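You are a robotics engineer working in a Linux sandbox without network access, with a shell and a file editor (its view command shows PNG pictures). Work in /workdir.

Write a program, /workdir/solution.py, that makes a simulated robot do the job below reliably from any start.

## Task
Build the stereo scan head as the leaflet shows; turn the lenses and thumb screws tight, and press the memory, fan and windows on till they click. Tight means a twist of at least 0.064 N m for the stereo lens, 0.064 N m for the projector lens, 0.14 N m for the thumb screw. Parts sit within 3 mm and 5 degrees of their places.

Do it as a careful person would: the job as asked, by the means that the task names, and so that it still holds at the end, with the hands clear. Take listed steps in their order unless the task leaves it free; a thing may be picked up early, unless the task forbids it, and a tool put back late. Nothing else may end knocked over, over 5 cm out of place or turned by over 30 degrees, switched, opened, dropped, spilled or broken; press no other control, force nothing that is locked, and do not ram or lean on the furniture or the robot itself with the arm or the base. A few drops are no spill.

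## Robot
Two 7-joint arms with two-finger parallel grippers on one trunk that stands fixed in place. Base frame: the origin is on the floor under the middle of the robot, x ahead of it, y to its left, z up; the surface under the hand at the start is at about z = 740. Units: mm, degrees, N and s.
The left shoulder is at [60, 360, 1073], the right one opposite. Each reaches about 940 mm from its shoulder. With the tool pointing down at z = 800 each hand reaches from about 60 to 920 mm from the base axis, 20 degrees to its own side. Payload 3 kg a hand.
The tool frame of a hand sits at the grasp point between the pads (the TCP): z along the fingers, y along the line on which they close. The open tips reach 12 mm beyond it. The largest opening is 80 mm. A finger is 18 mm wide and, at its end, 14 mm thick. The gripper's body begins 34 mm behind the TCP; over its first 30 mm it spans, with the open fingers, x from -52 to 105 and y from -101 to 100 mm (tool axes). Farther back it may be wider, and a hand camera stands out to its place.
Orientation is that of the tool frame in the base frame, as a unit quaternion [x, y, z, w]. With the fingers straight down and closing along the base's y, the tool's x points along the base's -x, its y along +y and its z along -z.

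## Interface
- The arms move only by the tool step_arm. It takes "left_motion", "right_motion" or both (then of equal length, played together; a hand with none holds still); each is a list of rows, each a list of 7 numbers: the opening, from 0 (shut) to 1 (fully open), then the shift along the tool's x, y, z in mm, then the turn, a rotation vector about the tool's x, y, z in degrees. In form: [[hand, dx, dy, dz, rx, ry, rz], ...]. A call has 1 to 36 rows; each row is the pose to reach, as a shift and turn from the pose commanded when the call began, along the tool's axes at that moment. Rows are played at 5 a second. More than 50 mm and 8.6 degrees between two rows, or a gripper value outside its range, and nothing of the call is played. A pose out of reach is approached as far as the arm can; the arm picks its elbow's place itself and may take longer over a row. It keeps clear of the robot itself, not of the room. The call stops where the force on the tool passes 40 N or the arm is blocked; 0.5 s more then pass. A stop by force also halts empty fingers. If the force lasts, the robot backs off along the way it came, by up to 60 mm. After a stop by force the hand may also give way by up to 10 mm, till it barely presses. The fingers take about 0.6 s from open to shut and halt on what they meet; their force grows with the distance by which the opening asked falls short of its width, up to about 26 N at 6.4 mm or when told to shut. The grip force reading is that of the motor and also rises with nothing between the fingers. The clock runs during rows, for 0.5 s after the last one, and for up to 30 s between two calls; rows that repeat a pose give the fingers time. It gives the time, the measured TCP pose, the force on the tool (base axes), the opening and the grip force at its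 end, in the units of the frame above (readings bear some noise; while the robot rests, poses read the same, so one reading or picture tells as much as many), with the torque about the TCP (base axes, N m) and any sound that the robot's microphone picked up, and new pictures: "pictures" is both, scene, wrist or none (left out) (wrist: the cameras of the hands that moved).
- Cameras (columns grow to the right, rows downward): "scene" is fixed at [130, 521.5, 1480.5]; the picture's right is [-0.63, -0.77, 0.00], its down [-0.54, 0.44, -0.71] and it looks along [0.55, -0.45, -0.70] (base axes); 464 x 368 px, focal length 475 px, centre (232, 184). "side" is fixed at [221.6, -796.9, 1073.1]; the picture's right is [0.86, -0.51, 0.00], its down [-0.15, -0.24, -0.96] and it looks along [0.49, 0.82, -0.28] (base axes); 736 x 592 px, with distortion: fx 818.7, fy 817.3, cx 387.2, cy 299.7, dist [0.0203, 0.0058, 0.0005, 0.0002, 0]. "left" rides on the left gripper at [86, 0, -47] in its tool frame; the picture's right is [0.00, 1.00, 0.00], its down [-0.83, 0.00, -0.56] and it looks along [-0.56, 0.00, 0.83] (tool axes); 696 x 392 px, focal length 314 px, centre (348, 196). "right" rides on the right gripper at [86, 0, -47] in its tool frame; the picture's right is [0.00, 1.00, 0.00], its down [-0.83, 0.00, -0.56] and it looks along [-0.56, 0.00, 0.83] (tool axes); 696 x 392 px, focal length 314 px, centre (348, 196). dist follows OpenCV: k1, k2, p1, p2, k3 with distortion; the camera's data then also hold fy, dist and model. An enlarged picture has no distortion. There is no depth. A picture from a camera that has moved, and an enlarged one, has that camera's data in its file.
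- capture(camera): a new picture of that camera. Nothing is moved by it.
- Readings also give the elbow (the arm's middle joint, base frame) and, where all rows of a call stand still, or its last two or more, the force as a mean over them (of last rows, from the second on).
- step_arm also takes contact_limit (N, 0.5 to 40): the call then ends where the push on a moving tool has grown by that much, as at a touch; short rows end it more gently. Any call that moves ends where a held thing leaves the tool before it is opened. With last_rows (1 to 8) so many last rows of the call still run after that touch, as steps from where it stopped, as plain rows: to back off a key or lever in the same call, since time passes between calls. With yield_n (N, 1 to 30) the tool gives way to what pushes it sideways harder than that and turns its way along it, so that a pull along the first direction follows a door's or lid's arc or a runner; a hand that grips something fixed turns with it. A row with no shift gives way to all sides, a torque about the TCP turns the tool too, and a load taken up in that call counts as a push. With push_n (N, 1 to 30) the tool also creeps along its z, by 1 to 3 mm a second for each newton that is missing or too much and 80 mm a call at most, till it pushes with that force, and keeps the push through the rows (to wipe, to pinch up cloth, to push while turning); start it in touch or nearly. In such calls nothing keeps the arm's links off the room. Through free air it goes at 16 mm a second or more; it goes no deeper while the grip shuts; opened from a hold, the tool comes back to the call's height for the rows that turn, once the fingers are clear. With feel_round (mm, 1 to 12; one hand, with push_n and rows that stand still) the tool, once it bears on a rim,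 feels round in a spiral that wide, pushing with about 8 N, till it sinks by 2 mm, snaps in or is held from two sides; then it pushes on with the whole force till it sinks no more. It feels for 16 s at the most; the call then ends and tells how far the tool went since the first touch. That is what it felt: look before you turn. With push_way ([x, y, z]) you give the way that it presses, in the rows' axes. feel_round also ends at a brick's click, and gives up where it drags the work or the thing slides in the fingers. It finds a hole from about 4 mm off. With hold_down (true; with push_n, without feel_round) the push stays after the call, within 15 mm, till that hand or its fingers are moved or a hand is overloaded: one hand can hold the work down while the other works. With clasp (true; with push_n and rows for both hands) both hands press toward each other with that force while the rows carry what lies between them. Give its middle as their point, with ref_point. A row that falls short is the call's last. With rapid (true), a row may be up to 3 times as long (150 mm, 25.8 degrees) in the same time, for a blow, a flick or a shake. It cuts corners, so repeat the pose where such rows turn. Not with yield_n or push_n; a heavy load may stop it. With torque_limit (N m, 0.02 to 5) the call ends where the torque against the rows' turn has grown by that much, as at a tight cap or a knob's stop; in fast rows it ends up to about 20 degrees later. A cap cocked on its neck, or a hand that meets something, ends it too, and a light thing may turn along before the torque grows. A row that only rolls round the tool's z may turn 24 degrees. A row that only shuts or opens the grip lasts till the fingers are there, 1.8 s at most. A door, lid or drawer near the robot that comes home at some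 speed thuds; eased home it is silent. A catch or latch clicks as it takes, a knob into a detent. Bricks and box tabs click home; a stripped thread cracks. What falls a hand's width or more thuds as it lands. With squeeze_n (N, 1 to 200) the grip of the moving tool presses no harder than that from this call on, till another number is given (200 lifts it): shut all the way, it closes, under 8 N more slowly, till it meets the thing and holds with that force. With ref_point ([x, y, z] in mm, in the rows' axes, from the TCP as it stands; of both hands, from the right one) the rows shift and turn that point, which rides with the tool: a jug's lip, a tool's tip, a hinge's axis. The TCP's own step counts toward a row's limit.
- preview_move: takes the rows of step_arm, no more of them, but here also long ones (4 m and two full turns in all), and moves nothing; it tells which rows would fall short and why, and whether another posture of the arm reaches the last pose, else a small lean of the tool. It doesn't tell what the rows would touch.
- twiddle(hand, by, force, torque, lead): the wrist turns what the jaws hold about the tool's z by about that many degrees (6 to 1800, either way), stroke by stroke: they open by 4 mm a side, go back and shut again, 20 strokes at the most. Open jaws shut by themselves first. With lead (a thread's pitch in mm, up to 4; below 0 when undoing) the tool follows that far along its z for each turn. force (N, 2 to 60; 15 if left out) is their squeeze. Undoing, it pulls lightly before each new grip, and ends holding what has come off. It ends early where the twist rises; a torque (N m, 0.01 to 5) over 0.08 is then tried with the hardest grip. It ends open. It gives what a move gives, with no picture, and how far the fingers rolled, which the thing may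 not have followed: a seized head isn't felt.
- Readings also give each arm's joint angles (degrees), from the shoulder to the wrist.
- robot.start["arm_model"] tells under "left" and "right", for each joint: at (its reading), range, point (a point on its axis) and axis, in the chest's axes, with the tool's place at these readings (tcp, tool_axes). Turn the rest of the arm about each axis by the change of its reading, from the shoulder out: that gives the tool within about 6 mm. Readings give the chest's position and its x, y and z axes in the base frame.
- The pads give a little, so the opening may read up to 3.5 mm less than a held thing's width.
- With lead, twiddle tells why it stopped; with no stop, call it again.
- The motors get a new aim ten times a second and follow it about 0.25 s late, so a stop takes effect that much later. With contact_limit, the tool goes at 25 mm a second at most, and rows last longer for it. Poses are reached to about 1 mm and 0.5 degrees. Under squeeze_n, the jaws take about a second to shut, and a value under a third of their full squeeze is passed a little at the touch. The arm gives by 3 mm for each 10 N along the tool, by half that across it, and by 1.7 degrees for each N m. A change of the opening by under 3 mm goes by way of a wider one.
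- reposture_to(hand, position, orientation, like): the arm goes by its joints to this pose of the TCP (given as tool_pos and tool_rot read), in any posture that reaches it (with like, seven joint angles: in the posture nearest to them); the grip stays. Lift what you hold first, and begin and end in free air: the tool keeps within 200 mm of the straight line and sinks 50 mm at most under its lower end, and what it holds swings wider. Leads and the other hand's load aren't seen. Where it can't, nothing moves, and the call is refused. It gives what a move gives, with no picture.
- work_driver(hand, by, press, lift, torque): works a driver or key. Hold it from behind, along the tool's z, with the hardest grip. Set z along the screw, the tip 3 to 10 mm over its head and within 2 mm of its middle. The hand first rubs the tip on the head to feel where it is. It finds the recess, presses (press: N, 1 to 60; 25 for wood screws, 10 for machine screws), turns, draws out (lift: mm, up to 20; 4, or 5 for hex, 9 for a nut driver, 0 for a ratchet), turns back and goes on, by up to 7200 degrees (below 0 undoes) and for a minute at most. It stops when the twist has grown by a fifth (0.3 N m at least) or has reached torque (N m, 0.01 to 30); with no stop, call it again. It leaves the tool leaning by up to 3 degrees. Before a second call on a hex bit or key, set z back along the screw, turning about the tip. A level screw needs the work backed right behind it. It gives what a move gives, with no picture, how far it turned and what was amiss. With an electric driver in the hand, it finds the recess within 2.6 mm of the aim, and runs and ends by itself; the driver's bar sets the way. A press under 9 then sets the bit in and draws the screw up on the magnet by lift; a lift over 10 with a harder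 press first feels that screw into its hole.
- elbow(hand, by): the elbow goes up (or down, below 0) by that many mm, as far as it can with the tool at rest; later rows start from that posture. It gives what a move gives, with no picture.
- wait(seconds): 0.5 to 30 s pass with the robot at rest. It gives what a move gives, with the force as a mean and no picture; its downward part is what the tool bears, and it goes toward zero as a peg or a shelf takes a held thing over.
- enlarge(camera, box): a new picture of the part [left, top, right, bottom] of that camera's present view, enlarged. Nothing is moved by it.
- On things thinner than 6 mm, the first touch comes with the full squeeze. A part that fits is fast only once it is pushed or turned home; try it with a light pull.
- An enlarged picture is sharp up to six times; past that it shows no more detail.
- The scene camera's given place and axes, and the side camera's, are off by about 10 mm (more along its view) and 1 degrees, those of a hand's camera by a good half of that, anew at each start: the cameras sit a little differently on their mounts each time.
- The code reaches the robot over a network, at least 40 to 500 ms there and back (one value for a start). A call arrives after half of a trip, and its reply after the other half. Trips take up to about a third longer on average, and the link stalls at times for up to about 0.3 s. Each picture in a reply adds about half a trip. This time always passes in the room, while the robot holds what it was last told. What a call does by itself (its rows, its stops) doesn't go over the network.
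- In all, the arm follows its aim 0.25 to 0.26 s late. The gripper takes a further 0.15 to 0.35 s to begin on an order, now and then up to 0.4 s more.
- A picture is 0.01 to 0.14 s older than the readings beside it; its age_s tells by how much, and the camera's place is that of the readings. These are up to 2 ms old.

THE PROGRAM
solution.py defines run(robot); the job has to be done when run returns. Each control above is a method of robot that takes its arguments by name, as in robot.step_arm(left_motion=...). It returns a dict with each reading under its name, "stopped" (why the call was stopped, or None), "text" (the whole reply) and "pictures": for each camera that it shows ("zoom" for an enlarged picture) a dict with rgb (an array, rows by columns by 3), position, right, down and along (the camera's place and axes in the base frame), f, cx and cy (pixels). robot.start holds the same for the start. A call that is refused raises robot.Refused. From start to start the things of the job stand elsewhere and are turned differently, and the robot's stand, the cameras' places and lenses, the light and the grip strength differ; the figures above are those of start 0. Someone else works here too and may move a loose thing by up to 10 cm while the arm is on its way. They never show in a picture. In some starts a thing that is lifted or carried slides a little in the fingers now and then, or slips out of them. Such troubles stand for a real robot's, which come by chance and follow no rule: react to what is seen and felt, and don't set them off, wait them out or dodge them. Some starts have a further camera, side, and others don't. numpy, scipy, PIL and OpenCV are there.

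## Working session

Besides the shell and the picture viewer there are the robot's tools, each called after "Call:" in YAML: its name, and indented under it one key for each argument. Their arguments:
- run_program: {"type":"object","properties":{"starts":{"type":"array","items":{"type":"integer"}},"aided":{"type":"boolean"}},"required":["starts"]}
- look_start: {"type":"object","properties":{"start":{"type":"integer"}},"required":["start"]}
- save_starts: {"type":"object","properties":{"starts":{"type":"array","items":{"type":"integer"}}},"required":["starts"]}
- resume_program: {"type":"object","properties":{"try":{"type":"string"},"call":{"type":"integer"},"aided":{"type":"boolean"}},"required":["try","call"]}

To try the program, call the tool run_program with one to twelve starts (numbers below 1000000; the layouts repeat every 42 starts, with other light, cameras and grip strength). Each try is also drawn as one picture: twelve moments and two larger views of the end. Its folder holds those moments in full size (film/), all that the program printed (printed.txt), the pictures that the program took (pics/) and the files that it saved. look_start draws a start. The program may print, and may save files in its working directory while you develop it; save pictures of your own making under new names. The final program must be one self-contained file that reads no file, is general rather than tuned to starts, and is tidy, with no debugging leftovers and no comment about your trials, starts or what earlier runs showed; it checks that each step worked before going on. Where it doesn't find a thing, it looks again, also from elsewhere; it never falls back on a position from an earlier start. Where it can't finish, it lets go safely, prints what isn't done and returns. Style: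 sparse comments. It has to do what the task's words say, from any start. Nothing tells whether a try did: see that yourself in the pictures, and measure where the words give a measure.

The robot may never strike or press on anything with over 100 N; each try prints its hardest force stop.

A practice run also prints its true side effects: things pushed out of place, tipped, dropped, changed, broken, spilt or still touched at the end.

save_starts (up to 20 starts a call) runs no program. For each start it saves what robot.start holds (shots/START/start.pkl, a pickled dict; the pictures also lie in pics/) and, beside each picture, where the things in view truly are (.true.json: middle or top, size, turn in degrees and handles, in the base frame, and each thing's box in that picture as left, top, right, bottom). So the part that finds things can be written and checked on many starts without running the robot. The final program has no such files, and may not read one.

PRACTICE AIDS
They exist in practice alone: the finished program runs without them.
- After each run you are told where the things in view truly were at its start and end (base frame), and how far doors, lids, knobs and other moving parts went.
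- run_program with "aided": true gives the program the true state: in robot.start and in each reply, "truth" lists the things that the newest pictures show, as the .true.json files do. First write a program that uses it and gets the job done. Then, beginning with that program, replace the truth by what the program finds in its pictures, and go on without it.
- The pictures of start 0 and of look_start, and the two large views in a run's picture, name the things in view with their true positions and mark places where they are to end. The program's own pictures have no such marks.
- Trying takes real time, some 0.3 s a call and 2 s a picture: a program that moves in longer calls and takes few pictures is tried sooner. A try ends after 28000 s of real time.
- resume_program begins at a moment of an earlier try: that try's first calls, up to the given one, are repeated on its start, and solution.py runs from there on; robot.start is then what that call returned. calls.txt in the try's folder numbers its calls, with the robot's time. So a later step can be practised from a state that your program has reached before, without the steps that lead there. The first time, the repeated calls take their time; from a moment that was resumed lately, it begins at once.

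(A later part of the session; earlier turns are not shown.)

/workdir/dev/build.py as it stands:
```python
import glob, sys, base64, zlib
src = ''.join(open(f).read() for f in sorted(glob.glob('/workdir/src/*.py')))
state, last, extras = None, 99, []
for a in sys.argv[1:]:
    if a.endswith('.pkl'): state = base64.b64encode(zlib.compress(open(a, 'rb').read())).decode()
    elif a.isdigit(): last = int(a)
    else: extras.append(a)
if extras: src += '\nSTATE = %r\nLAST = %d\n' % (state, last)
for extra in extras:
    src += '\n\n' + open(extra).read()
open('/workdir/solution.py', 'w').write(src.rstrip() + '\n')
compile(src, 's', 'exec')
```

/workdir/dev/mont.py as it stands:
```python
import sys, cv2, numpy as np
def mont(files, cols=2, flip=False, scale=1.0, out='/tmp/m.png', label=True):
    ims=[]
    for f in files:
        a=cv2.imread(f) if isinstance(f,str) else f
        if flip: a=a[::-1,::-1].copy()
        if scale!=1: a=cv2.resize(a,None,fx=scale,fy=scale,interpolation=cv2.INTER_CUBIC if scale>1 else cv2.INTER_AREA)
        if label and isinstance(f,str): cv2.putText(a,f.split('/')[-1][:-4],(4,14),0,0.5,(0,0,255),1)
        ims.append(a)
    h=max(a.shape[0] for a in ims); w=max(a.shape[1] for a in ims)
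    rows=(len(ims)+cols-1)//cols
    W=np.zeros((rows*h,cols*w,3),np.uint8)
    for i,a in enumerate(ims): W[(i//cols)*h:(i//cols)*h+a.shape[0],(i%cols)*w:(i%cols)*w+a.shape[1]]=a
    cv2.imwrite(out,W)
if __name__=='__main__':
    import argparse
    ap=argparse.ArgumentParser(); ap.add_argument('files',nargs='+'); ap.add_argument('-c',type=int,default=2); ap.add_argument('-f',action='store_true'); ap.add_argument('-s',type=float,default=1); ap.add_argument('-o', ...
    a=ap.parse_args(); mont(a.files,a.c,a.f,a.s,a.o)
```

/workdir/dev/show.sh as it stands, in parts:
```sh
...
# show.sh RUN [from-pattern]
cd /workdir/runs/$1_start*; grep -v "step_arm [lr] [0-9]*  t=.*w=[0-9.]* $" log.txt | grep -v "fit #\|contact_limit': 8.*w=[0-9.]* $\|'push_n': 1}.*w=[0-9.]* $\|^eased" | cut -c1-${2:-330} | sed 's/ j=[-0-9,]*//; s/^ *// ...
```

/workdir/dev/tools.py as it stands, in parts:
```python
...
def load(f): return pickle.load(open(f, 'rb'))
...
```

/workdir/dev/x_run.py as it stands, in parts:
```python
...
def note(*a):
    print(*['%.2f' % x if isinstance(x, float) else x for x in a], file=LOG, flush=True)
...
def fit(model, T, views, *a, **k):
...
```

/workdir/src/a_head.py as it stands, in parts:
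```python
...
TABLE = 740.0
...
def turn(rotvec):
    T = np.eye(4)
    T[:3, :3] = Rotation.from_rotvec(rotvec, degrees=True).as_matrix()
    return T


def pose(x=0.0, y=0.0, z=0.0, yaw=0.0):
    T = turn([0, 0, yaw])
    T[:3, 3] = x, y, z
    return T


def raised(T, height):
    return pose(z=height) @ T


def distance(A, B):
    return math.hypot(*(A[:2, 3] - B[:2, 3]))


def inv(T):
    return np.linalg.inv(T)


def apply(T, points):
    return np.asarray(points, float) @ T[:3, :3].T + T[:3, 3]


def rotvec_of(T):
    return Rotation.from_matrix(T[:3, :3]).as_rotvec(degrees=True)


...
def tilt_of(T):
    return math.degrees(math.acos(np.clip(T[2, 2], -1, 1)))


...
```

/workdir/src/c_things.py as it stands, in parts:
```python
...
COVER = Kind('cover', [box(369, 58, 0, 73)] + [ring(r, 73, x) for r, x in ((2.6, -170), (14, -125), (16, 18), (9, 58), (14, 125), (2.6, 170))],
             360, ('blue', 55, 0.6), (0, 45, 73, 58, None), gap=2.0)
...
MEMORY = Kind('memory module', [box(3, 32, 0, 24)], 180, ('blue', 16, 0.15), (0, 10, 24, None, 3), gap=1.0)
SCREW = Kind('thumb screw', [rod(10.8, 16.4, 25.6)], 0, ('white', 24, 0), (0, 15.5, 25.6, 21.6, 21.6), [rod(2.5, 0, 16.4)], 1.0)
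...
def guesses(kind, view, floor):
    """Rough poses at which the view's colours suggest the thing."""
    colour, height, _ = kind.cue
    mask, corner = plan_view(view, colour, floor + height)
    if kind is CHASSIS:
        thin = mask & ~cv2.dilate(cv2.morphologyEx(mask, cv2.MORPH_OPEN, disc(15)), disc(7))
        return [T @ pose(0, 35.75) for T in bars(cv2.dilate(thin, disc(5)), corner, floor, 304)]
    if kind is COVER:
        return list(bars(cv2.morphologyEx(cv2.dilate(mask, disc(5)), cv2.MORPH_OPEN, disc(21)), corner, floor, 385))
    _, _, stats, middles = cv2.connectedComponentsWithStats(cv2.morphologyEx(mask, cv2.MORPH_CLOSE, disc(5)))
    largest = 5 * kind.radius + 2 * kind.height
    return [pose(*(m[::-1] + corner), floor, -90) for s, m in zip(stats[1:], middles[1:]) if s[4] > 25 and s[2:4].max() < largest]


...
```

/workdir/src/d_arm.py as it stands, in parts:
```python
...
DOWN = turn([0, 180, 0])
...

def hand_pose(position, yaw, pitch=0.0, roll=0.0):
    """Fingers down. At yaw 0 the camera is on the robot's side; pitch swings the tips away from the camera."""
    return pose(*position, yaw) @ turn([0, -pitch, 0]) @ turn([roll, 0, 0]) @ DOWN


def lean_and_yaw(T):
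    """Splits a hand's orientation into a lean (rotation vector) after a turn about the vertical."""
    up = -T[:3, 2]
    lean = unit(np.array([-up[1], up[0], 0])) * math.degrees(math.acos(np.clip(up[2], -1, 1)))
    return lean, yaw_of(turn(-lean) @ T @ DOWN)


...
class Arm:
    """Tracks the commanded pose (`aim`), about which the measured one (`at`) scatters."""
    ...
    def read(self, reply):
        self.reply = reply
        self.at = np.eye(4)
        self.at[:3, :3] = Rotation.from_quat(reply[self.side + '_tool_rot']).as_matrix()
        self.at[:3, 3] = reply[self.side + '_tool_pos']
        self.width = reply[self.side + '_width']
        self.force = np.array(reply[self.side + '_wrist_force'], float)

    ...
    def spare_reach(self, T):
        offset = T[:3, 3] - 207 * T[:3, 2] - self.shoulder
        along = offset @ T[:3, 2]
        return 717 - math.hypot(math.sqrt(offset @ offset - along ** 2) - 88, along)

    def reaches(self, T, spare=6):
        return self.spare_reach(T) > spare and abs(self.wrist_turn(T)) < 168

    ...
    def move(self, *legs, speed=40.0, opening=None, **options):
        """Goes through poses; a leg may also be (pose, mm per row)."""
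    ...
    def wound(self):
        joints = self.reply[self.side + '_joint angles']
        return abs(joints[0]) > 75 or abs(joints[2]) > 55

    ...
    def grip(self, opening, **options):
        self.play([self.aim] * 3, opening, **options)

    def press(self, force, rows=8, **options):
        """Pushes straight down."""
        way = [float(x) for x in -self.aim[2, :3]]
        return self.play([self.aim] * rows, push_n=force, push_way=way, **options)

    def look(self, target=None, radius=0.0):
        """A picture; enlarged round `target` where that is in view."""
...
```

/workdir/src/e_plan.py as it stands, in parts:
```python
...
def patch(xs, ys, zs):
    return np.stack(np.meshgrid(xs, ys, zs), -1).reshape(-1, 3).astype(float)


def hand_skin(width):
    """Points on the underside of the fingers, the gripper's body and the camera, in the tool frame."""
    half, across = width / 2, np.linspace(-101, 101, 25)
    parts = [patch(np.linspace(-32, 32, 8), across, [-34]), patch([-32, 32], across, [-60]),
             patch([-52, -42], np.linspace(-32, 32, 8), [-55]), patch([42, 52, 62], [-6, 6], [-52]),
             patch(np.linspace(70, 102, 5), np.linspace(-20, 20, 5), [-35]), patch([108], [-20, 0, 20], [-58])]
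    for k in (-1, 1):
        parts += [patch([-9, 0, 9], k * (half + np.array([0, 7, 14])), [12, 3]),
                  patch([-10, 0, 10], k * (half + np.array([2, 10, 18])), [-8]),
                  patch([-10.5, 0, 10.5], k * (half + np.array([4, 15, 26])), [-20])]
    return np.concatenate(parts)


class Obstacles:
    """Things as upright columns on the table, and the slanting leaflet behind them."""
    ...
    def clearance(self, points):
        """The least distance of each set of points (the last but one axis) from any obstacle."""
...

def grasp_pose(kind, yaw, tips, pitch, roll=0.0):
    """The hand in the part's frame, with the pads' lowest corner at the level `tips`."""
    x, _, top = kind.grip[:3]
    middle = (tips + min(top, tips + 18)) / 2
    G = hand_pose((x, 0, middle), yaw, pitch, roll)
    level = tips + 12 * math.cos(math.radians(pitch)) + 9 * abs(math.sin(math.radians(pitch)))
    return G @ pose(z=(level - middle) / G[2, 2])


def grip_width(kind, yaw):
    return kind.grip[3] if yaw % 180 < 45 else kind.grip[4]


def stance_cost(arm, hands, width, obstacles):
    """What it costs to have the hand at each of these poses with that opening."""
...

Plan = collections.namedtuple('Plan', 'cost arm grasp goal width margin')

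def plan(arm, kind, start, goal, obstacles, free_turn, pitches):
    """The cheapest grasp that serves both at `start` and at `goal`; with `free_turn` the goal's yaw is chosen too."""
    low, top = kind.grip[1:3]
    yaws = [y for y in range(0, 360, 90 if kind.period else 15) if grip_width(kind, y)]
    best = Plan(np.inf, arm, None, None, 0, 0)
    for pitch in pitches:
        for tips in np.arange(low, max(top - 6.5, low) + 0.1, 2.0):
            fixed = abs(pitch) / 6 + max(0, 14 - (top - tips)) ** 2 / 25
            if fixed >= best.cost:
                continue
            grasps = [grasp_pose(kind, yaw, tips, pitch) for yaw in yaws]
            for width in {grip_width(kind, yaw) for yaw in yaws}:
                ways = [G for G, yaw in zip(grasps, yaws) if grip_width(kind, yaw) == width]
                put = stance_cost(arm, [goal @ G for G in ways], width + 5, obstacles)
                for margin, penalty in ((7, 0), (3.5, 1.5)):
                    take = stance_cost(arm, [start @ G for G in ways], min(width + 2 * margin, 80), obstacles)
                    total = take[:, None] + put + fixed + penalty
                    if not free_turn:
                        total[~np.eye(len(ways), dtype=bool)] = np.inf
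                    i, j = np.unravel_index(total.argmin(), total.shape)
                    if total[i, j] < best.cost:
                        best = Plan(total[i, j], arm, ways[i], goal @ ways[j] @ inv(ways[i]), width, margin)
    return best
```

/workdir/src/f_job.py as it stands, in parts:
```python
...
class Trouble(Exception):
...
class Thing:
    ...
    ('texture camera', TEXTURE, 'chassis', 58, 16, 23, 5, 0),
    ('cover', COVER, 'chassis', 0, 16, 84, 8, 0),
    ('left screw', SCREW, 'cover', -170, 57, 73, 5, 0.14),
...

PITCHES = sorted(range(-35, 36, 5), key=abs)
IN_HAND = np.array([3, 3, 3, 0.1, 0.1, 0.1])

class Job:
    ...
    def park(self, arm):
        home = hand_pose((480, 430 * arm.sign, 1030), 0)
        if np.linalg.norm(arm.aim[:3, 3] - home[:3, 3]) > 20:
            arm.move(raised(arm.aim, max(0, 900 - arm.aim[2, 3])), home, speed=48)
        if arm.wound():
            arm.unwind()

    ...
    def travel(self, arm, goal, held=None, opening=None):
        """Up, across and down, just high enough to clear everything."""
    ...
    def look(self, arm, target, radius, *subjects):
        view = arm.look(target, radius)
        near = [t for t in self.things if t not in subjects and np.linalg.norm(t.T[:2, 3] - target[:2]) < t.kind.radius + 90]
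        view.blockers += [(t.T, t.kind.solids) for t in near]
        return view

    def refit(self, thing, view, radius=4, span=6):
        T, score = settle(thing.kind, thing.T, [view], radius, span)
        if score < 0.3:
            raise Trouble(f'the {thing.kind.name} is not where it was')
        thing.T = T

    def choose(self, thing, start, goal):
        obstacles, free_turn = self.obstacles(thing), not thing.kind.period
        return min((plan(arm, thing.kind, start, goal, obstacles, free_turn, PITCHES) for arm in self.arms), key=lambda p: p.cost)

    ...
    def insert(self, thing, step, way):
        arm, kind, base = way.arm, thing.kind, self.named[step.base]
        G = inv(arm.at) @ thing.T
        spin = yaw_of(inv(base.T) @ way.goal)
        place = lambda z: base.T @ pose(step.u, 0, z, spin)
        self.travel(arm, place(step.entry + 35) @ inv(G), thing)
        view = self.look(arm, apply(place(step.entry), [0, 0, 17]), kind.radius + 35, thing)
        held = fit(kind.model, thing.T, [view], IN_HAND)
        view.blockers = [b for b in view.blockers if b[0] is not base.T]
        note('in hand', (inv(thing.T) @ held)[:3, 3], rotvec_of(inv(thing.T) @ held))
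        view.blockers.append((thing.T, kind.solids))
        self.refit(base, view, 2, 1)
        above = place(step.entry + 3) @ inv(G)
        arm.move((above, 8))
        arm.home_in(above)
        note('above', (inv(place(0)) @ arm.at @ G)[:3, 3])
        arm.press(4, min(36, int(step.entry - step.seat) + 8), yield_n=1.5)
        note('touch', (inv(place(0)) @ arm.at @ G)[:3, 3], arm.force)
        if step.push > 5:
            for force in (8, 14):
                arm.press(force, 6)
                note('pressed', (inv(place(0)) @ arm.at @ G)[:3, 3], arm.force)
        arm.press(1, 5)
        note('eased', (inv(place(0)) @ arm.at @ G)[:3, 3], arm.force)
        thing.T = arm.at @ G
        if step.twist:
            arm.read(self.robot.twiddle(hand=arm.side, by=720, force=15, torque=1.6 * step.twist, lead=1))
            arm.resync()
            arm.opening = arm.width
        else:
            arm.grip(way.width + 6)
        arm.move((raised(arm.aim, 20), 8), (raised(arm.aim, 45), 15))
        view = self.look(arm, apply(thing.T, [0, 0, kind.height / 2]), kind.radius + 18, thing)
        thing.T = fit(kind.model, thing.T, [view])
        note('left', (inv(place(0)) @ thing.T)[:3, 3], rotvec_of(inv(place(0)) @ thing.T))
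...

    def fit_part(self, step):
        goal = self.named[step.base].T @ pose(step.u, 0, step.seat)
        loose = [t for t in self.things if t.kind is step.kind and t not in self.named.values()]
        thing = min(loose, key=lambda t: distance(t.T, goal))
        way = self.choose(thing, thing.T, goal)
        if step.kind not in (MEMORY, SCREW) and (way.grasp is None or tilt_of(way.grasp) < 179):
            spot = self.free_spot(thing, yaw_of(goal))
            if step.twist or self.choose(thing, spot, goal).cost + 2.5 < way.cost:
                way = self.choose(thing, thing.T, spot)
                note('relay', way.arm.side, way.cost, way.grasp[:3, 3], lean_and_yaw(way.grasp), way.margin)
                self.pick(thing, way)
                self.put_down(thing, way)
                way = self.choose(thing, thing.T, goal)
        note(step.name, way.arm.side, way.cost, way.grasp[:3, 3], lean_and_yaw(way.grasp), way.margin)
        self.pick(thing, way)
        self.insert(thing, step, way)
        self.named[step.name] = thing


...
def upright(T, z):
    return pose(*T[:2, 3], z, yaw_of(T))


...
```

```bash
cd /workdir
cat > dev/t_cover.py <<'E'
import glob, json, pickle, types
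exec(''.join(open(f).read() for f in sorted(glob.glob('/workdir/src/*.py'))))
for k in range(20):
    th = {}
    for f in glob.glob('/workdir/shots/%d/pics/*.true.json' % k):
        for t in json.load(open(f))['things']: th[t['name']] = t
    s = pickle.load(open('/workdir/shots/%d/start.pkl' % k, 'rb'))
    R = types.SimpleNamespace(start=s)
    arms = [Arm(R, 'left'), Arm(R, 'right')]
    c, ch, m = th['scanner cover'], th['scanner chassis'], th.get('memory module', {'centre': [0, 0]})
    T = pose(*c['centre'][:2], 740, c['yaw'])
    out = []
    for arm in arms:
        row = []
        for u in (0, 60, 110, 165):
            best = 99
            for roll in range(0, 40, 2):
                if any(arm.reaches(T @ pose(-arm.sign * u, 0, 62) @ turn([roll, 0, 0]) @ hand_pose((0, 0, 0), yaw, p), 8) for yaw in (0, 180) for p in range(-35, 36, 5)):
                    best = roll; break
            row.append(best)
        out.append(row)
    print(k, c['centre'][:2], c['yaw'], 'chassis', ch['centre'][:2], ch['yaw'], 'mem', m['centre'][:2], out)
E
python3 dev/t_cover.py
```

```text
0 [858.0, -14.0] -99.0 chassis [696.0, 22.0] -97.0 mem [874.0, 284.0] [[32, 24, 22, 20], [16, 2, 0, 0]]
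1 [826.0, 38.0] -87.0 chassis [694.0, 23.0] -87.0 mem [831.0, 279.0] [[2, 0, 0, 0], [18, 8, 4, 0]]
2 [858.0, 14.0] -91.0 chassis [694.0, -20.0] -100.0 mem [842.0, 254.0] [[22, 14, 10, 6], [28, 14, 8, 4]]
3 [857.0, 7.0] -94.0 chassis [715.0, 18.0] -92.0 mem [821.0, 314.0] [[24, 16, 14, 10], [24, 10, 4, 0]]
4 [844.0, 8.0] -83.0 chassis [649.0, 16.0] -89.0 mem [818.0, 268.0] [[10, 0, 0, 0], [22, 16, 14, 12]]
5 [829.0, -106.0] -89.0 chassis [694.0, -2.0] -82.0 mem [871.0, 253.0] [[99, 18, 8, 0], [0, 0, 0, 0]]
6 [836.0, -84.0] -105.0 chassis [662.0, -6.0] -92.0 mem [838.0, 293.0] [[99, 34, 28, 26], [0, 0, 0, 0]]
7 [812.0, -57.0] -84.0 chassis [668.0, -10.0] -80.0 mem [861.0, 171.0] [[8, 0, 0, 0], [0, 0, 0, 0]]
8 [860.0, 42.0] -83.0 chassis [674.0, 17.0] -105.0 mem [871.0, 282.0] [[12, 2, 0, 0], [99, 30, 24, 20]]
9 [814.0, -18.0] -89.0 chassis [702.0, 18.0] -86.0 mem [880.0, 268.0] [[6, 0, 0, 0], [2, 0, 0, 0]]
10 [808.0, 14.0] -73.0 chassis [665.0, 29.0] -88.0 mem [831.0, 288.0] [[0, 0, 0, 0], [12, 12, 10, 10]]
11 [848.0, -25.0] -96.0 chassis [685.0, -19.0] -102.0 mem [826.0, 307.0] [[28, 20, 16, 12], [10, 0, 0, 0]]
12 [833.0, 8.0] -93.0 chassis [674.0, -14.0] -76.0 mem [817.0, 254.0] [[12, 6, 4, 2], [10, 2, 0, 0]]
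13 [833.0, -29.0] -78.0 chassis [660.0, 19.0] -91.0 mem [871.0, 281.0] [[10, 0, 0, 0], [14, 12, 10, 10]]
14 [863.0, -10.0] -94.0 chassis [709.0, -21.0] -89.0 mem [849.0, 276.0] [[32, 22, 18, 14], [22, 10, 4, 0]]
15 [859.0, -30.0] -84.0 chassis [708.0, -12.0] -86.0 mem [811.0, 246.0] [[32, 12, 4, 0], [22, 16, 14, 12]]
16 [842.0, -17.0] -97.0 chassis [691.0, -14.0] -93.0 mem [812.0, 302.0] [[24, 16, 14, 10], [8, 0, 0, 0]]
17 [835.0, -67.0] -96.0 chassis [664.0, -10.0] -85.0 mem [832.0, 219.0] [[32, 20, 14, 12], [0, 0, 0, 0]]
18 [827.0, -66.0] -78.0 chassis [652.0, -11.0] -106.0 mem [837.0, 195.0] [[16, 0, 0, 0], [8, 6, 6, 6]]
19 [834.0, -42.0] -86.0 chassis [718.0, 2.0] -87.0 mem [857.0, 248.0] [[18, 4, 0, 0], [8, 4, 2, 2]]
```

```bash
cd /workdir && python3 - <<'E'
s=open('src/e_plan.py').read()
s=s.replace('''def grasp_pose(kind, yaw, tips, pitch, roll=0.0):''','''def grasp_pose(kind, yaw, tips, pitch):''').replace("hand_pose((x, 0, middle), yaw, pitch, roll)","hand_pose((x, 0, middle), yaw, pitch)")
s=s.rstrip()+'''


def tipped(angle, y, z):
    """A turn about the line along x through (0, y, z)."""
    return pose(0, y, z) @ turn([angle, 0, 0]) @ pose(0, -y, -z)


def plan_stretch(arm, start, obstacles):
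    """A grasp for a cover out of upright reach: off its middle, the hand rolled by `goal` degrees over its top."""
    best = Plan(np.inf, arm, None, None, 0, 0)
    for u in (0, 30, 60):
        grasps = [pose(-arm.sign * u) @ grasp_pose(COVER, yaw, 52, pitch) for yaw in (0, 180) for pitch in PITCHES]
        for roll in range(0, 25, 2):
            fixed = u / 30 + roll / 3
            if fixed < best.cost:
                cost = stance_cost(arm, [start @ tipped(roll, 0, 63) @ G for G in grasps], 80, obstacles) + fixed
                if cost.min() < best.cost:
                    best = Plan(cost.min(), arm, grasps[cost.argmin()], roll, 58, 11)
    return best


'''
s=s.replace("Plan = collections","PITCHES = sorted(range(-35, 36, 5), key=abs)\nPlan = collections")
open('src/e_plan.py','w').write(s)
s=open('src/d_arm.py').read()
s=s.replace("def hand_pose(position, yaw, pitch=0.0, roll=0.0):","def hand_pose(position, yaw, pitch=0.0):").replace(" @ turn([roll, 0, 0]) @ DOWN"," @ DOWN")
open('src/d_arm.py','w').write(s)
s=open('src/f_job.py').read()
s=s.replace("PITCHES = sorted(range(-35, 36, 5), key=abs)\n","")
s=s.replace('''    def fit_part(self''','''    def draw_near(self, cover):
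        """Takes the cover at full stretch, tips it into the pads and sets it down within upright reach."""
        obstacles = self.obstacles(cover)
        way = min((plan_stretch(arm, cover.T, obstacles) for arm in self.arms), key=lambda p: p.cost)
        arm, roll, G = way.arm, way.goal, way.grasp
        note('stretch', arm.side, way.cost, roll, G[:3, 3], lean_and_yaw(G))
        for other in self.arms:
            if other is not arm or arm.wound():
                self.park(other)
        astride = tipped(roll, 0, 63) @ G
        self.travel(arm, cover.T @ astride @ pose(z=-60), opening=80)
        self.refit(cover, self.look(arm, None, 0, cover), 6, 2)
        if not arm.move((cover.T @ astride, 6), contact_limit=8):
            raise Trouble('the fingers met something at the cover')
        arm.grip(60 + 0.4 * roll)
        arm.move((cover.T @ tipped(roll, -29, 0) @ G, 4))
        arm.grip(0)
        note('gripped', arm.width, arm.force)
        arm.move((raised(arm.aim, 15), 5))
        note('lifted', arm.width, arm.force, arm.reply['right_wrist_torque'], arm.reply.get('right_mean force'))
        spot = self.near_spot(cover, arm, G)
        note('spot', spot[:3, 3])
        cover.T = arm.at @ inv(G)
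        arm.move((raised(spot @ G, 15), 10))
        cover.T = arm.at @ inv(G)
        held = fit(COVER.model, cover.T, [self.look(arm, None, 0, cover)], IN_HAND)
        note('in hand', (inv(cover.T) @ held)[:3, 3], rotvec_of(inv(cover.T) @ held))
        arm.move((raised(spot @ G, 4), 5))
        arm.press(3, 8)
        arm.press(1, 4)
        cover.T = upright(arm.at @ inv(G), TABLE)
        arm.grip(80)
        arm.move((raised(arm.aim, 40), 10))

    def near_spot(self, cover, arm, G):
        obstacles, middle = self.obstacles(cover), grasp_pose(COVER, 0, 55, 0)
        spots = [pose(-dx, dy) @ cover.T for dx in range(0, 121, 10) for dy in range(-160, 161, 20)]
        spots = [T for T in spots if arm.reaches(T @ G, 12)]
        spots.sort(key=lambda T: 0.05 * distance(T, cover.T) - min(15, max(a.spare_reach(T @ middle) for a in self.arms)))
        for T in spots:
            way = [pose(*(t * (T - cover.T)[:2, 3]), 12) @ cover.T for t in (0.5, 1)]
            if obstacles.clearance(np.array([apply(W, COVER.skin) for W in way])).min() > 11.9:
                return T
        raise Trouble('there is no room to set the cover down')

    def fit_part(self''')
s=s.replace('''        way = self.choose(thing, thing.T, goal)
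        if step.kind not in (MEMORY, SCREW) and''','''        way = self.choose(thing, thing.T, goal)
        if step.kind is COVER and way.cost > 3:
            self.draw_near(thing)
            way = self.choose(thing, thing.T, goal)
        if step.kind not in (MEMORY, SCREW, COVER) and''')
s=s.replace("near = [t for t in self.things if t not in subjects and np.linalg.norm(t.T[:2, 3] - target[:2]) < t.kind.radius + 90]",
"near = [t for t in self.things if t not in subjects and distance(t.T, arm.at) < t.kind.radius + 120]")
s=s.replace("('cover', COVER, 'chassis', 0, 16, 84, 8, 0)","('cover', COVER, 'chassis', 0, 16, 28, 5, 0)")
s=s.replace("self.travel(arm, place(step.entry + 35) @ inv(G), thing)","self.travel(arm, place(100 if kind is COVER else step.entry + 35) @ inv(G), thing)")
s=s.replace("        self.refit(base, view, 2, 1)\n","""        if kind is COVER:
            G = inv(arm.at) @ held
        else:
            self.refit(base, view, 2, 1)
""")
s=s.replace("arm.move((above, 8))\n","arm.move((above, 8), contact_limit=6)\n")
s=s.replace("        if step.twist:\n            arm.read","        if step.twist and kind is not SCREW:\n            arm.read")
open('src/f_job.py','w').write(s)
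E
python3 dev/build.py dev/x_run.py runs/019_start0/ck_328.pkl 14
```

```text
(no output)
```

Call:
resume_program:
  try: "019_start0"
  call: 328

```text
start 0: the program ran to its end; ended at 854 s after 3 calls; force stops 0; side effects: sc cover is still touched; picture: runs/021_start0/film.png
truly, at the start (base frame, mm): scanner chassis middle [696.0, 22.0, 782.0], turned -97.0 degrees; processor board middle [798.0, 235.0, 746.0], turned -90.0 degrees; copper heat sink middle [526.0, 221.0, 750.0], turned -88.0 degrees; camera module middle [567.0, -158.0, 756.0], turned -91.0 degrees; camera module middle [574.0, -298.0, 756.0], turned -72.0 degrees; pattern projector middle [528.0, -381.0, 755.0], turned -105.0 degrees; stripe slide middle [627.0, -261.0, 748.0], turned -71.0 degrees; texture camera middle [815.0, -314.0, 768.0], turned -99.0 degrees; drying cartridge middle [636.0, -391.0, 755.0], turned -91.0 degrees; scanner cover middle [858.0, -14.0, 776.0], turned -99.0 degrees; cooling fan middle [674.0, 274.0, 746.0], turned -79.0 degrees; memory module middle [874.0, 284.0, 770.0], turned -98.0 degrees; stereo lens middle [685.0, -259.0, 757.0], turned -107.0 degrees; stereo lens middle [666.0, -332.0, 757.0], turned -110.0 degrees; projector lens middle [781.0, -251.0, 757.0], turned -111.0 degrees; thumb screw middle [884.0, 359.0, 758.0], turned -98.0 degrees
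truly, at the end (base frame, mm): scanner chassis middle [696.0, 22.0, 782.0], turned -97.0 degrees; processor board middle [705.0, 84.0, 771.0], turned -97.0 degrees; copper heat sink middle [706.0, 97.0, 779.0], turned -97.0 degrees; camera module middle [712.0, 146.0, 772.0], turned -97.0 degrees; camera module middle [681.0, -102.0, 772.0], turned -97.0 degrees; pattern projector middle [694.0, 4.0, 771.0], turned -97.0 degrees; texture camera middle [689.0, -36.0, 784.0], turned -97.0 degrees; drying cartridge middle [687.0, -62.0, 776.0], turned -58.0 degrees; scanner cover middle [858.0, -14.0, 776.0], turned -99.0 degrees; cooling fan middle [706.0, 97.0, 791.0], turned -98.0 degrees; memory module middle [702.0, 62.0, 778.0], turned -97.0 degrees; stereo lens middle [712.0, 146.0, 802.0], turned -69.0 degrees; stereo lens middle [681.0, -102.0, 802.0], turned -86.0 degrees; projector lens middle [694.0, 4.0, 798.0], turned -103.0 degrees; thumb screw middle [884.0, 359.0, 758.0], turned -98.0 degrees; stereo window middle [549.0, 311.0, 747.0], turned -100.0 degrees
ob, step.name)
    ~~~~~~~~~~~~^^^^^^
  File "solution.py", line 1043, in fit_part
    self.draw_near(thing)
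    ~~~~~~~~~~~~~~^^^^^^^
  File "solution.py", line 1005, in draw_near
    raise Trouble('the fingers met something at the cover')
<run_path>.Trouble: the fingers met something at the cover
```

```bash
cd /workdir && cut -c1-300 runs/021_start0/log.txt | head -12; ls runs/021_start0/film; tail -40 runs/021_start0/calls.txt | tr '\n' ';' | cut -c1-900; echo;  tail -40 runs/019_start0/calls.txt | tr '\n' ';' | cut -c1-900
```

```text
stretch right 3.05 2 [64.2  -0.   66.99] (array([ 0., 35.,  0.]), 180.0)
   #329 step_arm r 8  t=850 j=-7,66,35,61,2,47,-79 p=[ 844.  -108.2  873.5] F=[-0.2  0.2  0.4] w=80.0 
      fit #330 ['COVER'] moved [0.64 1.04 0.  ] [ 0.    0.   -0.76] support 0.83 0.64
   #331 step_arm r 15 {'contact_limit': 8} t=854 j=-3,72,34,55,2,46,-78 p=[844.1 -86.7 827.2] F=[-0.1  0.4  0.8] w=80.0 stopped in row 10 (right hand): the force on the tool changed by as much as was asked; the commanded pose now lies on the row's line, as far along as the tool got
Traceback (most recent call last):
  File "solution.py", line 1150, in run
    job.fit_part(step); save(job, step.name)
    ~~~~~~~~~~~~^^^^^^
  File "solution.py", line 1043, in fit_part
    self.draw_near(thing)
    ~~~~~~~~~~~~~~^^^^^^^
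  File "solution.py", line 1005, in draw_near
00_696s.png
01_696s.png
02_750s.png
03_750s.png
04_750s.png
05_793s.png
06_793s.png
07_835s.png
08_835s.png
09_835s.png
10_854s.png
11_854s.png
292 776.5 s step_arm;293 780.7 s step_arm;294 781.0 s enlarge;295 783.6 s step_arm;296 785.2 s step_arm;297 786.8 s step_arm;298 788.3 s step_arm;299 792.7 s step_arm;300 794.4 s step_arm;301 796.1 s step_arm;302 798.3 s step_arm;303 798.6 s enlarge;304 803.2 s step_arm;305 803.4 s enlarge;306 806.7 s step_arm;307 808.3 s step_arm;308 809.9 s step_arm;309 811.4 s step_arm;310 813.0 s step_arm;311 814.8 s step_arm;312 817.0 s step_arm;313 820.8 s step_arm;314 821.0 s enlarge;315 823.8 s step_arm;316 825.4 s step_arm;317 826.9 s step_arm;318 828.5 s step_arm;319 830.1 s step_arm;320 831.7 s step_arm;321 833.3 s step_arm;322 834.8 s step_arm;323 836.3 s step_arm;324 840.0 s step_arm;325 841.8 s step_arm;326 843.6 s step_arm;327 845.8 s step_arm;328 846.1 s enlarge;329 850.0 s step_arm;330 850.3 s capture;331 853.7 s step_arm;

289 769.5 s step_arm;290 771.0 s step_arm;291 772.8 s step_arm;292 775.0 s step_arm;293 779.2 s step_arm;294 779.5 s enlarge;295 782.1 s step_arm;296 783.7 s step_arm;297 785.3 s step_arm;298 786.9 s step_arm;299 791.2 s step_arm;300 793.0 s step_arm;301 794.8 s step_arm;302 797.0 s step_arm;303 797.2 s enlarge;304 801.8 s step_arm;305 802.1 s enlarge;306 805.4 s step_arm;307 807.0 s step_arm;308 808.5 s step_arm;309 810.1 s step_arm;310 811.7 s step_arm;311 813.5 s step_arm;312 815.6 s step_arm;313 819.4 s step_arm;314 819.7 s enlarge;315 822.4 s step_arm;316 824.0 s step_arm;317 825.6 s step_arm;318 827.2 s step_arm;319 828.7 s step_arm;320 830.3 s step_arm;321 831.9 s step_arm;322 833.5 s step_arm;323 835.1 s step_arm;324 838.8 s step_arm;325 840.6 s step_arm;326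 842.4 s step_arm;327 844.6 s step_arm;328 844.9 s enlarge;
```

View /workdir/runs/021_start0/film.png

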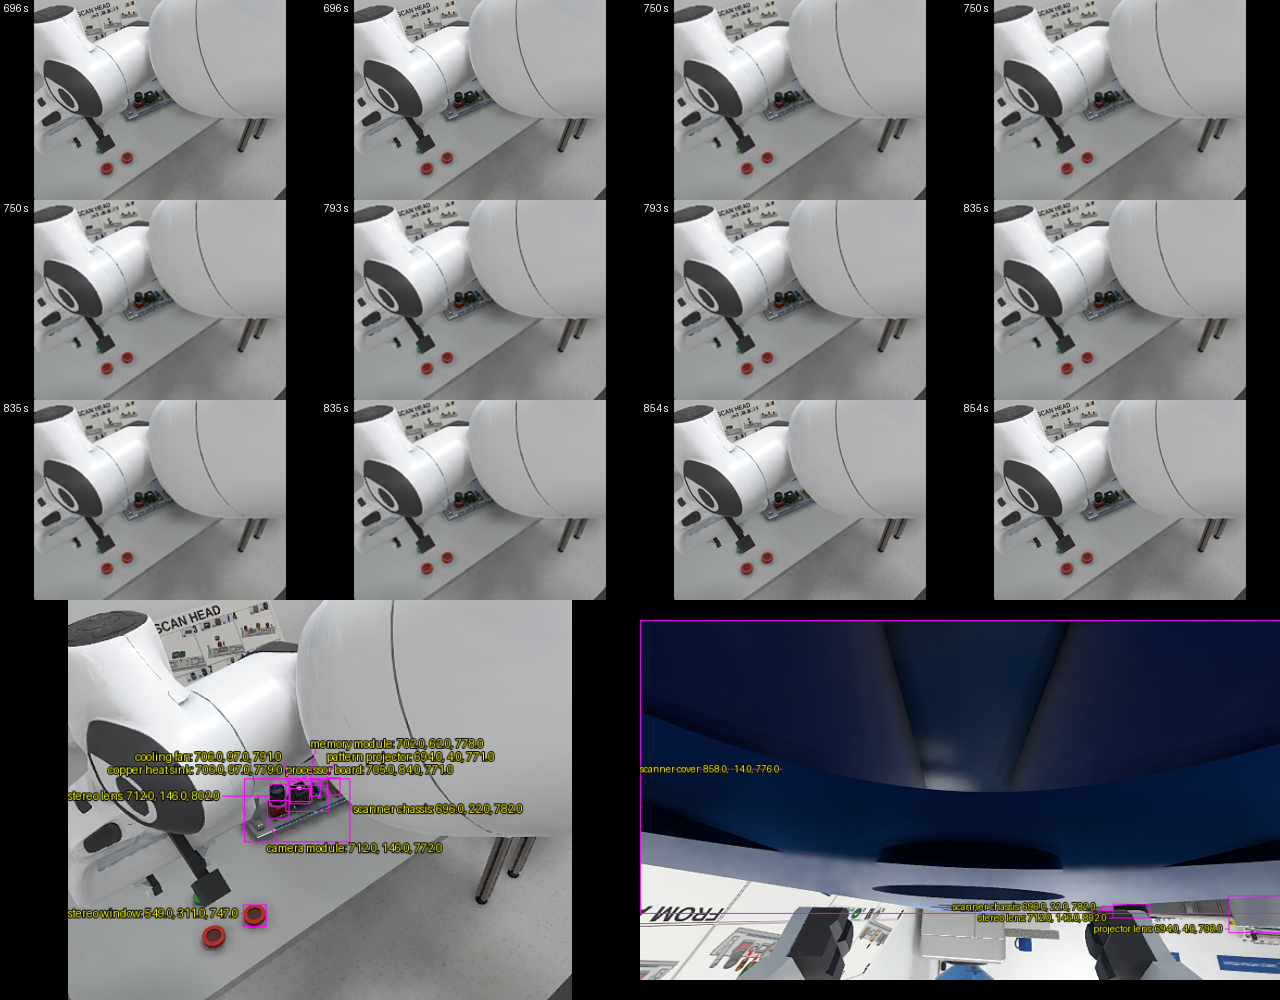

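```bash
cd /workdir && python3 - <<'E'
s=open('src/e_plan.py').read()
s=s.replace('''def hand_skin(width):
    """Points on the underside of the fingers, the gripper's body and the camera, in the tool frame."""
    half, across = width / 2, np.linspace(-101, 101, 25)
    parts = [patch(np.linspace(-32, 32, 8), across, [-34]), patch([-32, 32], across, [-60]),
             patch([-52, -42], np.linspace(-32, 32, 8), [-55]), patch([42, 52, 62], [-6, 6], [-52]),
             patch(np.linspace(70, 102, 5), np.linspace(-20, 20, 5), [-35]), patch([108], [-20, 0, 20], [-58])]
''','''BODY = np.concatenate([patch(np.linspace(-32, 32, 8), np.linspace(-101, 101, 25), [-34]), patch([-32, 32], np.linspace(-101, 101, 25), [-60]),
                       patch([-52, -42], np.linspace(-32, 32, 8), [-55]), patch([42, 52, 62], [-6, 6], [-52]),
                       patch(np.linspace(70, 102, 5), np.linspace(-20, 20, 5), [-35]), patch([108], [-20, 0, 20], [-58])])


def hand_skin(width):
    """Points on the underside of the gripper's body, the camera and the fingers, in the tool frame."""
    half, parts = width / 2, [BODY]
''')
s=s.replace('''def grip_width(''','''def clears(kind, G):
    """Whether the gripper's body and the camera stay off the part itself."""
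    return Obstacles([Thing(kind, pose(z=TABLE))], np.inf).clearance(apply(raised(G, TABLE), BODY)) > 2


def grip_width(''')
s=s.replace("if grip_width(kind, yaw) == width]\n","if grip_width(kind, yaw) == width and clears(kind, G)]\n                if not ways:\n                    continue\n")
s=s.replace("for pitch in PITCHES]\n        for roll","for pitch in PITCHES]\n        grasps = [G for G in grasps if clears(COVER, G)]\n        for roll")
s=s.replace("fixed = u / 30 + roll / 3","fixed = u / 30 + roll / 3 + 10 * (u > 0)")
open('src/e_plan.py','w').write(s)
E
python3 dev/build.py dev/x_run.py runs/019_start0/ck_328.pkl 14; sed -i 's/ + 10 \* (u > 0)//' src/e_plan.py
```

```text
(no output)
```

Call:
resume_program:
  try: "019_start0"
  call: 328

```text
start 0: the program ran to its end; ended at 888 s after 18 calls; force stops 0; side effects: none; picture: runs/022_start0/film.png
truly, at the start (base frame, mm): scanner chassis middle [696.0, 22.0, 782.0], turned -97.0 degrees; processor board middle [798.0, 235.0, 746.0], turned -90.0 degrees; copper heat sink middle [526.0, 221.0, 750.0], turned -88.0 degrees; camera module middle [567.0, -158.0, 756.0], turned -91.0 degrees; camera module middle [574.0, -298.0, 756.0], turned -72.0 degrees; pattern projector middle [528.0, -381.0, 755.0], turned -105.0 degrees; stripe slide middle [627.0, -261.0, 748.0], turned -71.0 degrees; texture camera middle [815.0, -314.0, 768.0], turned -99.0 degrees; drying cartridge middle [636.0, -391.0, 755.0], turned -91.0 degrees; scanner cover middle [858.0, -14.0, 776.0], turned -99.0 degrees; cooling fan middle [674.0, 274.0, 746.0], turned -79.0 degrees; memory module middle [874.0, 284.0, 770.0], turned -98.0 degrees; stereo lens middle [685.0, -259.0, 757.0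], turned -107.0 degrees; stereo lens middle [666.0, -332.0, 757.0], turned -110.0 degrees; projector lens middle [781.0, -251.0, 757.0], turned -111.0 degrees; thumb screw middle [884.0, 359.0, 758.0], turned -98.0 degrees
truly, at the end (base frame, mm): scanner chassis middle [696.0, 22.0, 782.0], turned -97.0 degrees; processor board middle [705.0, 84.0, 771.0], turned -97.0 degrees; copper heat sink middle [706.0, 97.0, 779.0], turned -97.0 degrees; camera module middle [712.0, 146.0, 772.0], turned -97.0 degrees; camera module middle [681.0, -102.0, 772.0], turned -97.0 degrees; pattern projector middle [694.0, 4.0, 771.0], turned -97.0 degrees; texture camera middle [689.0, -36.0, 784.0], turned -97.0 degrees; drying cartridge middle [687.0, -62.0, 776.0], turned -58.0 degrees; scanner cover middle [779.0, -70.0, 776.0], turned -98.0 degrees; cooling fan middle [706.0, 97.0, 791.0], turned -98.0 degrees; memory module middle [702.0, 62.0, 778.0], turned -97.0 degrees; stereo lens middle [712.0, 146.0, 802.0], turned -69.0 degrees; stereo lens middle [681.0, -102.0, 802.0], turned -86.0 degrees; projector lens middle [694.0, 4.0, 798.0], turned -103.0 degrees; thumb screw middle [884.0, 359.0, 758.0], turned -98.0 degrees; thumb screw middle [878.0, 320.0, 758.0], turned -98.0 degrees
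.height / 2]), kind.radius + 18, thing))
    ~~~~~~~~~~^^^^^^^^^^^^^^^^^^^^^^^^^^^^^^^^^^^^^^^^^^^^^^^^^^^^^^^^^^^^^^^^^^^^^^^^^^^^^^^^^^^^^^^^^
  File "solution.py", line 921, in refit
    raise Trouble(f'the {thing.kind.name} is not where it was')
<run_path>.Trouble: the cover is not where it was
```

```bash
cd /workdir && cut -c1-200 runs/022_start0/log.txt | head -28 | sed 's/ j=[-0-9,]*//'; cd runs/022_start0; python3 ../../dev/mont.py v*.jpg -c 2 -s 0.8
```

```text
stretch right 5.60 12 [ 4.2   0.   66.99] (array([ 0., 35.,  0.]), 0.0)
   #329 step_arm r 25  t=853 p=[824.5 -45.2 869.5] F=[0.2 0.4 0.1] w=80.3 
   #330 step_arm r 5  t=855 p=[841.4 -50.1 855.3] F=[0.  0.3 0.2] w=80.3 
      fit #331 ['COVER'] moved [ 0.72 -0.61  0.  ] [ 0.  -0.   0.1] support 0.69 0.32
   #332 step_arm r 12 {'contact_limit': 8} t=859 p=[855.2 -18.9 808.7] F=[ 1.1 -1.5  3.1] w=80.3 
   #333 step_arm r 3  t=860 p=[855.3 -19.  808.9] F=[1.3 0.2 3.6] w=65.1 
   #334 step_arm r 6  t=862 p=[842.4 -17.  812.1] F=[-0.2 -0.2  0.2] w=65.1 
   #335 step_arm r 3  t=864 p=[842.6 -17.  812.5] F=[ 0.2 -0.3 -0.1] w=60.6 
gripped 60.60 [ 0.2 -0.3 -0.1]
   #336 step_arm r 5  t=866 p=[842.  -15.9 826. ] F=[-1.1 -0.4 -2.3] w=60.6 
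lifted 60.60 [-1.1 -0.4 -2.3] [-0.01, -0.01, 0.02] [0.29, 0.11, -2.8]
spot [787.64 -74.06 740.  ]
   #337 step_arm r 11  t=869 p=[787.5 -80.4 822.6] F=[-0.1 -0.3 -2.9] w=60.6 
      fit #338 ['COVER'] moved [0.65 0.12 0.07] [-0.01 -1.29  1.69] support 0.29 0.12
in hand [0.65 0.12 0.07] [-0.01 -1.29  1.69]
   #339 step_arm r 5  t=871 p=[788.8 -77.9 817.4] F=[-1.9 -0.1  6.5] w=60.6 
   #340 step_arm r 8 {'push_n': 3} t=874 p=[788.7 -77.7 817.5] F=[ 0.  -0.1 -0.2] w=60.6 
   #341 step_arm r 4 {'push_n': 1} t=875 p=[788.7 -77.5 817.5] F=[ 0.1 -1.1 -3.3] w=60.6 
   #342 step_arm r 3  t=877 p=[788.8 -77.5 817.6] F=[0.3 0.  0.1] w=80.0 
   #343 step_arm r 6  t=879 p=[788.1 -78.7 856.9] F=[ 0.3 -0.3  0.8] w=80.0 
cover right 0.32 [ 0. -0. 71.] (array([0., 0., 0.]), 180.0) 7
   #344 step_arm r 24  t=885 p=[789.2 -72.9 867.2] F=[ 0.1 -0.4  0.3] w=71.4 
   #345 step_arm r 7  t=887 p=[789.  -73.  857.1] F=[ 0.  -0.2  0.1] w=71.4 
      fit #346 ['COVER'] moved [ 0.34 -0.51  0.  ] [-0.   -0.   -0.04] support 0.25 0.37
Traceback (most recent call last):
  File "solution.py", line 1160, in run
    job.fit_part(step); save(job, step.name)
    ~~~~~~~~~~~~^^^^^^
```

View /tmp/m.png

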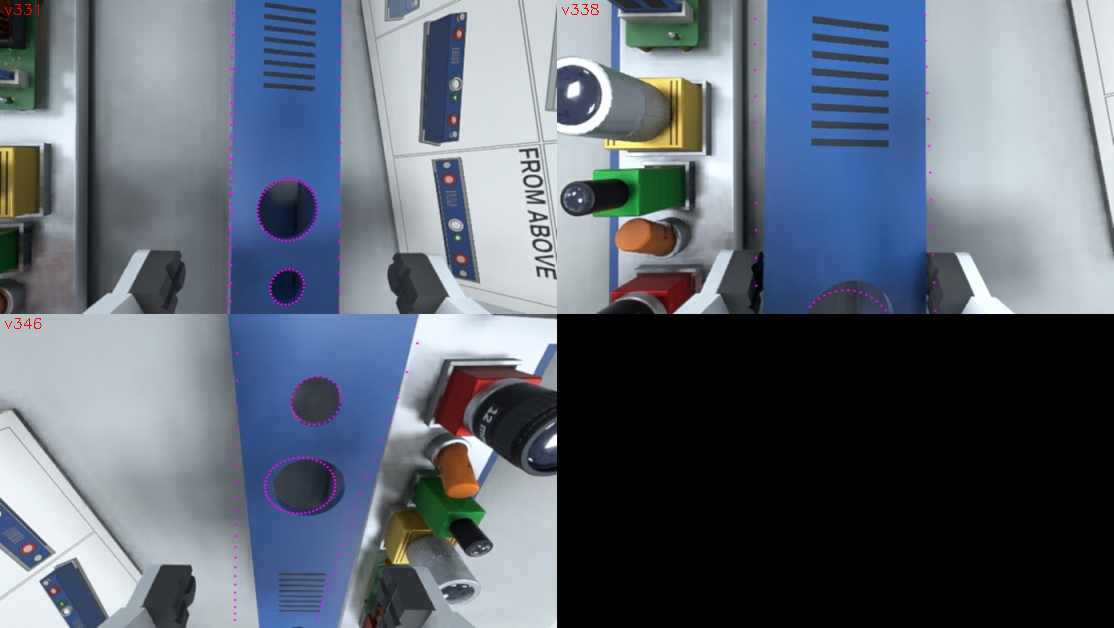

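```bash
cd /workdir
python3 - <<'E'
s=open('src/e_plan.py').read()
a=s.index('def tipped(')
s=s[:a]+'''def plan_stretch(arm, start, obstacles):
    """A grasp for a cover beyond upright reach: off its middle, or with the hand rolled across its top."""
    best = Plan(np.inf, arm, None, None, 0, 0)
    for u in (0, 30, 60):
        for roll in range(0, 21, 2):
            fixed = u / 40 + roll / 3
            if fixed < best.cost:
                rolled = pose(-arm.sign * u, 0, 63) @ turn([roll, 0, 0]) @ pose(z=-63)
                grasps = [rolled @ grasp_pose(COVER, yaw, tips, pitch) for yaw in (0, 180) for pitch in PITCHES for tips in (52, 56)]
                grasps = [G for G in grasps if clears(COVER, G)]
                cost = stance_cost(arm, [start @ G for G in grasps], 80, obstacles) + fixed
                if cost.min() < best.cost:
                    best = Plan(cost.min(), arm, grasps[cost.argmin()], None, 58 + roll / 4, 11)
    return best


'''
s=s.replace("TABLE), BODY)) > 2","TABLE), BODY)) > 3")
open('src/e_plan.py','w').write(s)
s=open('src/f_job.py').read()
s=s.replace("arm, roll, G = way.arm, way.goal, way.grasp","arm, G = way.arm, way.grasp").replace("way.cost, roll, G","way.cost, way.width, G")
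s=s.replace("        astride = tipped(roll, 0, 63) @ G\n","").replace("cover.T @ astride","cover.T @ G")
s=s.replace('''        arm.grip(60 + 0.4 * roll)
        arm.move((cover.T @ tipped(roll, -29, 0) @ G, 4))
''','')
s=s.replace("kind.radius + 18, thing))\n        goal","kind.radius + 18, thing), *((10, 3) if kind is COVER else ()))\n        goal")
s=s.replace("        if step.twist and kind is not SCREW:","        if step.twist and tilt_of(G) > 178:")
s=s.replace("by=720, force=15, torque=1.6 * step.twist, lead=1","by=1800, force=15, torque=1.6 * step.twist, lead=0.8")
s=s.replace("        if step.push > 5:\n            for force in (8, 14):","        if step.push > 5:\n            for force in (8, 14, 20):")
s=s.replace("note('pressed', (inv(place(0)) @ arm.at @ G)[:3, 3], arm.force)","note('pressed', (inv(place(0)) @ arm.at @ G)[:3, 3], arm.force)\n                if 'snap' in arm.reply['text']:\n                    break")
open('src/f_job.py','w').write(s)
E
python3 dev/build.py dev/x_run.py runs/019_start0/ck_328.pkl
```

```text
(no output)
```

Call:
resume_program:
  try: "019_start0"
  call: 328

```text
start 0: the program ran to its end; ended at 1147 s after 139 calls; force stops 0; side effects: none; picture: runs/023_start0/film.png
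truly, at the start (base frame, mm): scanner chassis middle [696.0, 22.0, 782.0], turned -97.0 degrees; processor board middle [798.0, 235.0, 746.0], turned -90.0 degrees; copper heat sink middle [526.0, 221.0, 750.0], turned -88.0 degrees; camera module middle [567.0, -158.0, 756.0], turned -91.0 degrees; camera module middle [574.0, -298.0, 756.0], turned -72.0 degrees; pattern projector middle [528.0, -381.0, 755.0], turned -105.0 degrees; stripe slide middle [627.0, -261.0, 748.0], turned -71.0 degrees; texture camera middle [815.0, -314.0, 768.0], turned -99.0 degrees; drying cartridge middle [636.0, -391.0, 755.0], turned -91.0 degrees; scanner cover middle [858.0, -14.0, 776.0], turned -99.0 degrees; cooling fan middle [674.0, 274.0, 746.0], turned -79.0 degrees; memory module middle [874.0, 284.0, 770.0], turned -98.0 degrees; stereo lens middle [685.0, -259.0, 757.0], turned -107.0 degrees; stereo lens middle [666.0, -332.0, 757.0], turned -110.0 degrees; projector lens middle [781.0, -251.0, 757.0], turned -111.0 degrees; thumb screw middle [884.0, 359.0, 758.0], turned -98.0 degrees
truly, at the end (base frame, mm): scanner chassis middle [696.0, 22.0, 782.0], turned -97.0 degrees; processor board middle [705.0, 84.0, 771.0], turned -97.0 degrees; copper heat sink middle [706.0, 97.0, 779.0], turned -97.0 degrees; camera module middle [712.0, 146.0, 772.0], turned -97.0 degrees; camera module middle [680.0, -101.0, 772.0], turned -97.0 degrees; pattern projector middle [694.0, 4.0, 771.0], turned -97.0 degrees; texture camera middle [689.0, -36.0, 784.0], turned -98.0 degrees; drying cartridge middle [687.0, -62.0, 776.0], turned -54.0 degrees; scanner cover middle [696.0, 23.0, 792.0], turned -97.0 degrees; cooling fan middle [706.0, 97.0, 791.0], turned -98.0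 degrees; memory module middle [702.0, 62.0, 778.0], turned -98.0 degrees; stereo lens middle [712.0, 146.0, 802.0], turned -69.0 degrees; stereo lens middle [680.0, -101.0, 802.0], turned -86.0 degrees; projector lens middle [694.0, 4.0, 798.0], turned -103.0 degrees; thumb screw middle [674.0, -146.0, 834.0], turned 143.0 degrees; thumb screw middle [952.0, 94.0, 751.0], turned 149.0 degrees
 save(job, step.name)
    ~~~~~~~~~~~~^^^^^^
  File "solution.py", line 1058, in fit_part
    note(step.name, way.arm.side, way.cost, way.grasp[:3, 3], lean_and_yaw(way.grasp), way.margin)
                                            ~~~~~~~~~^^^^^^^
TypeError: 'NoneType' object is not subscriptable
```

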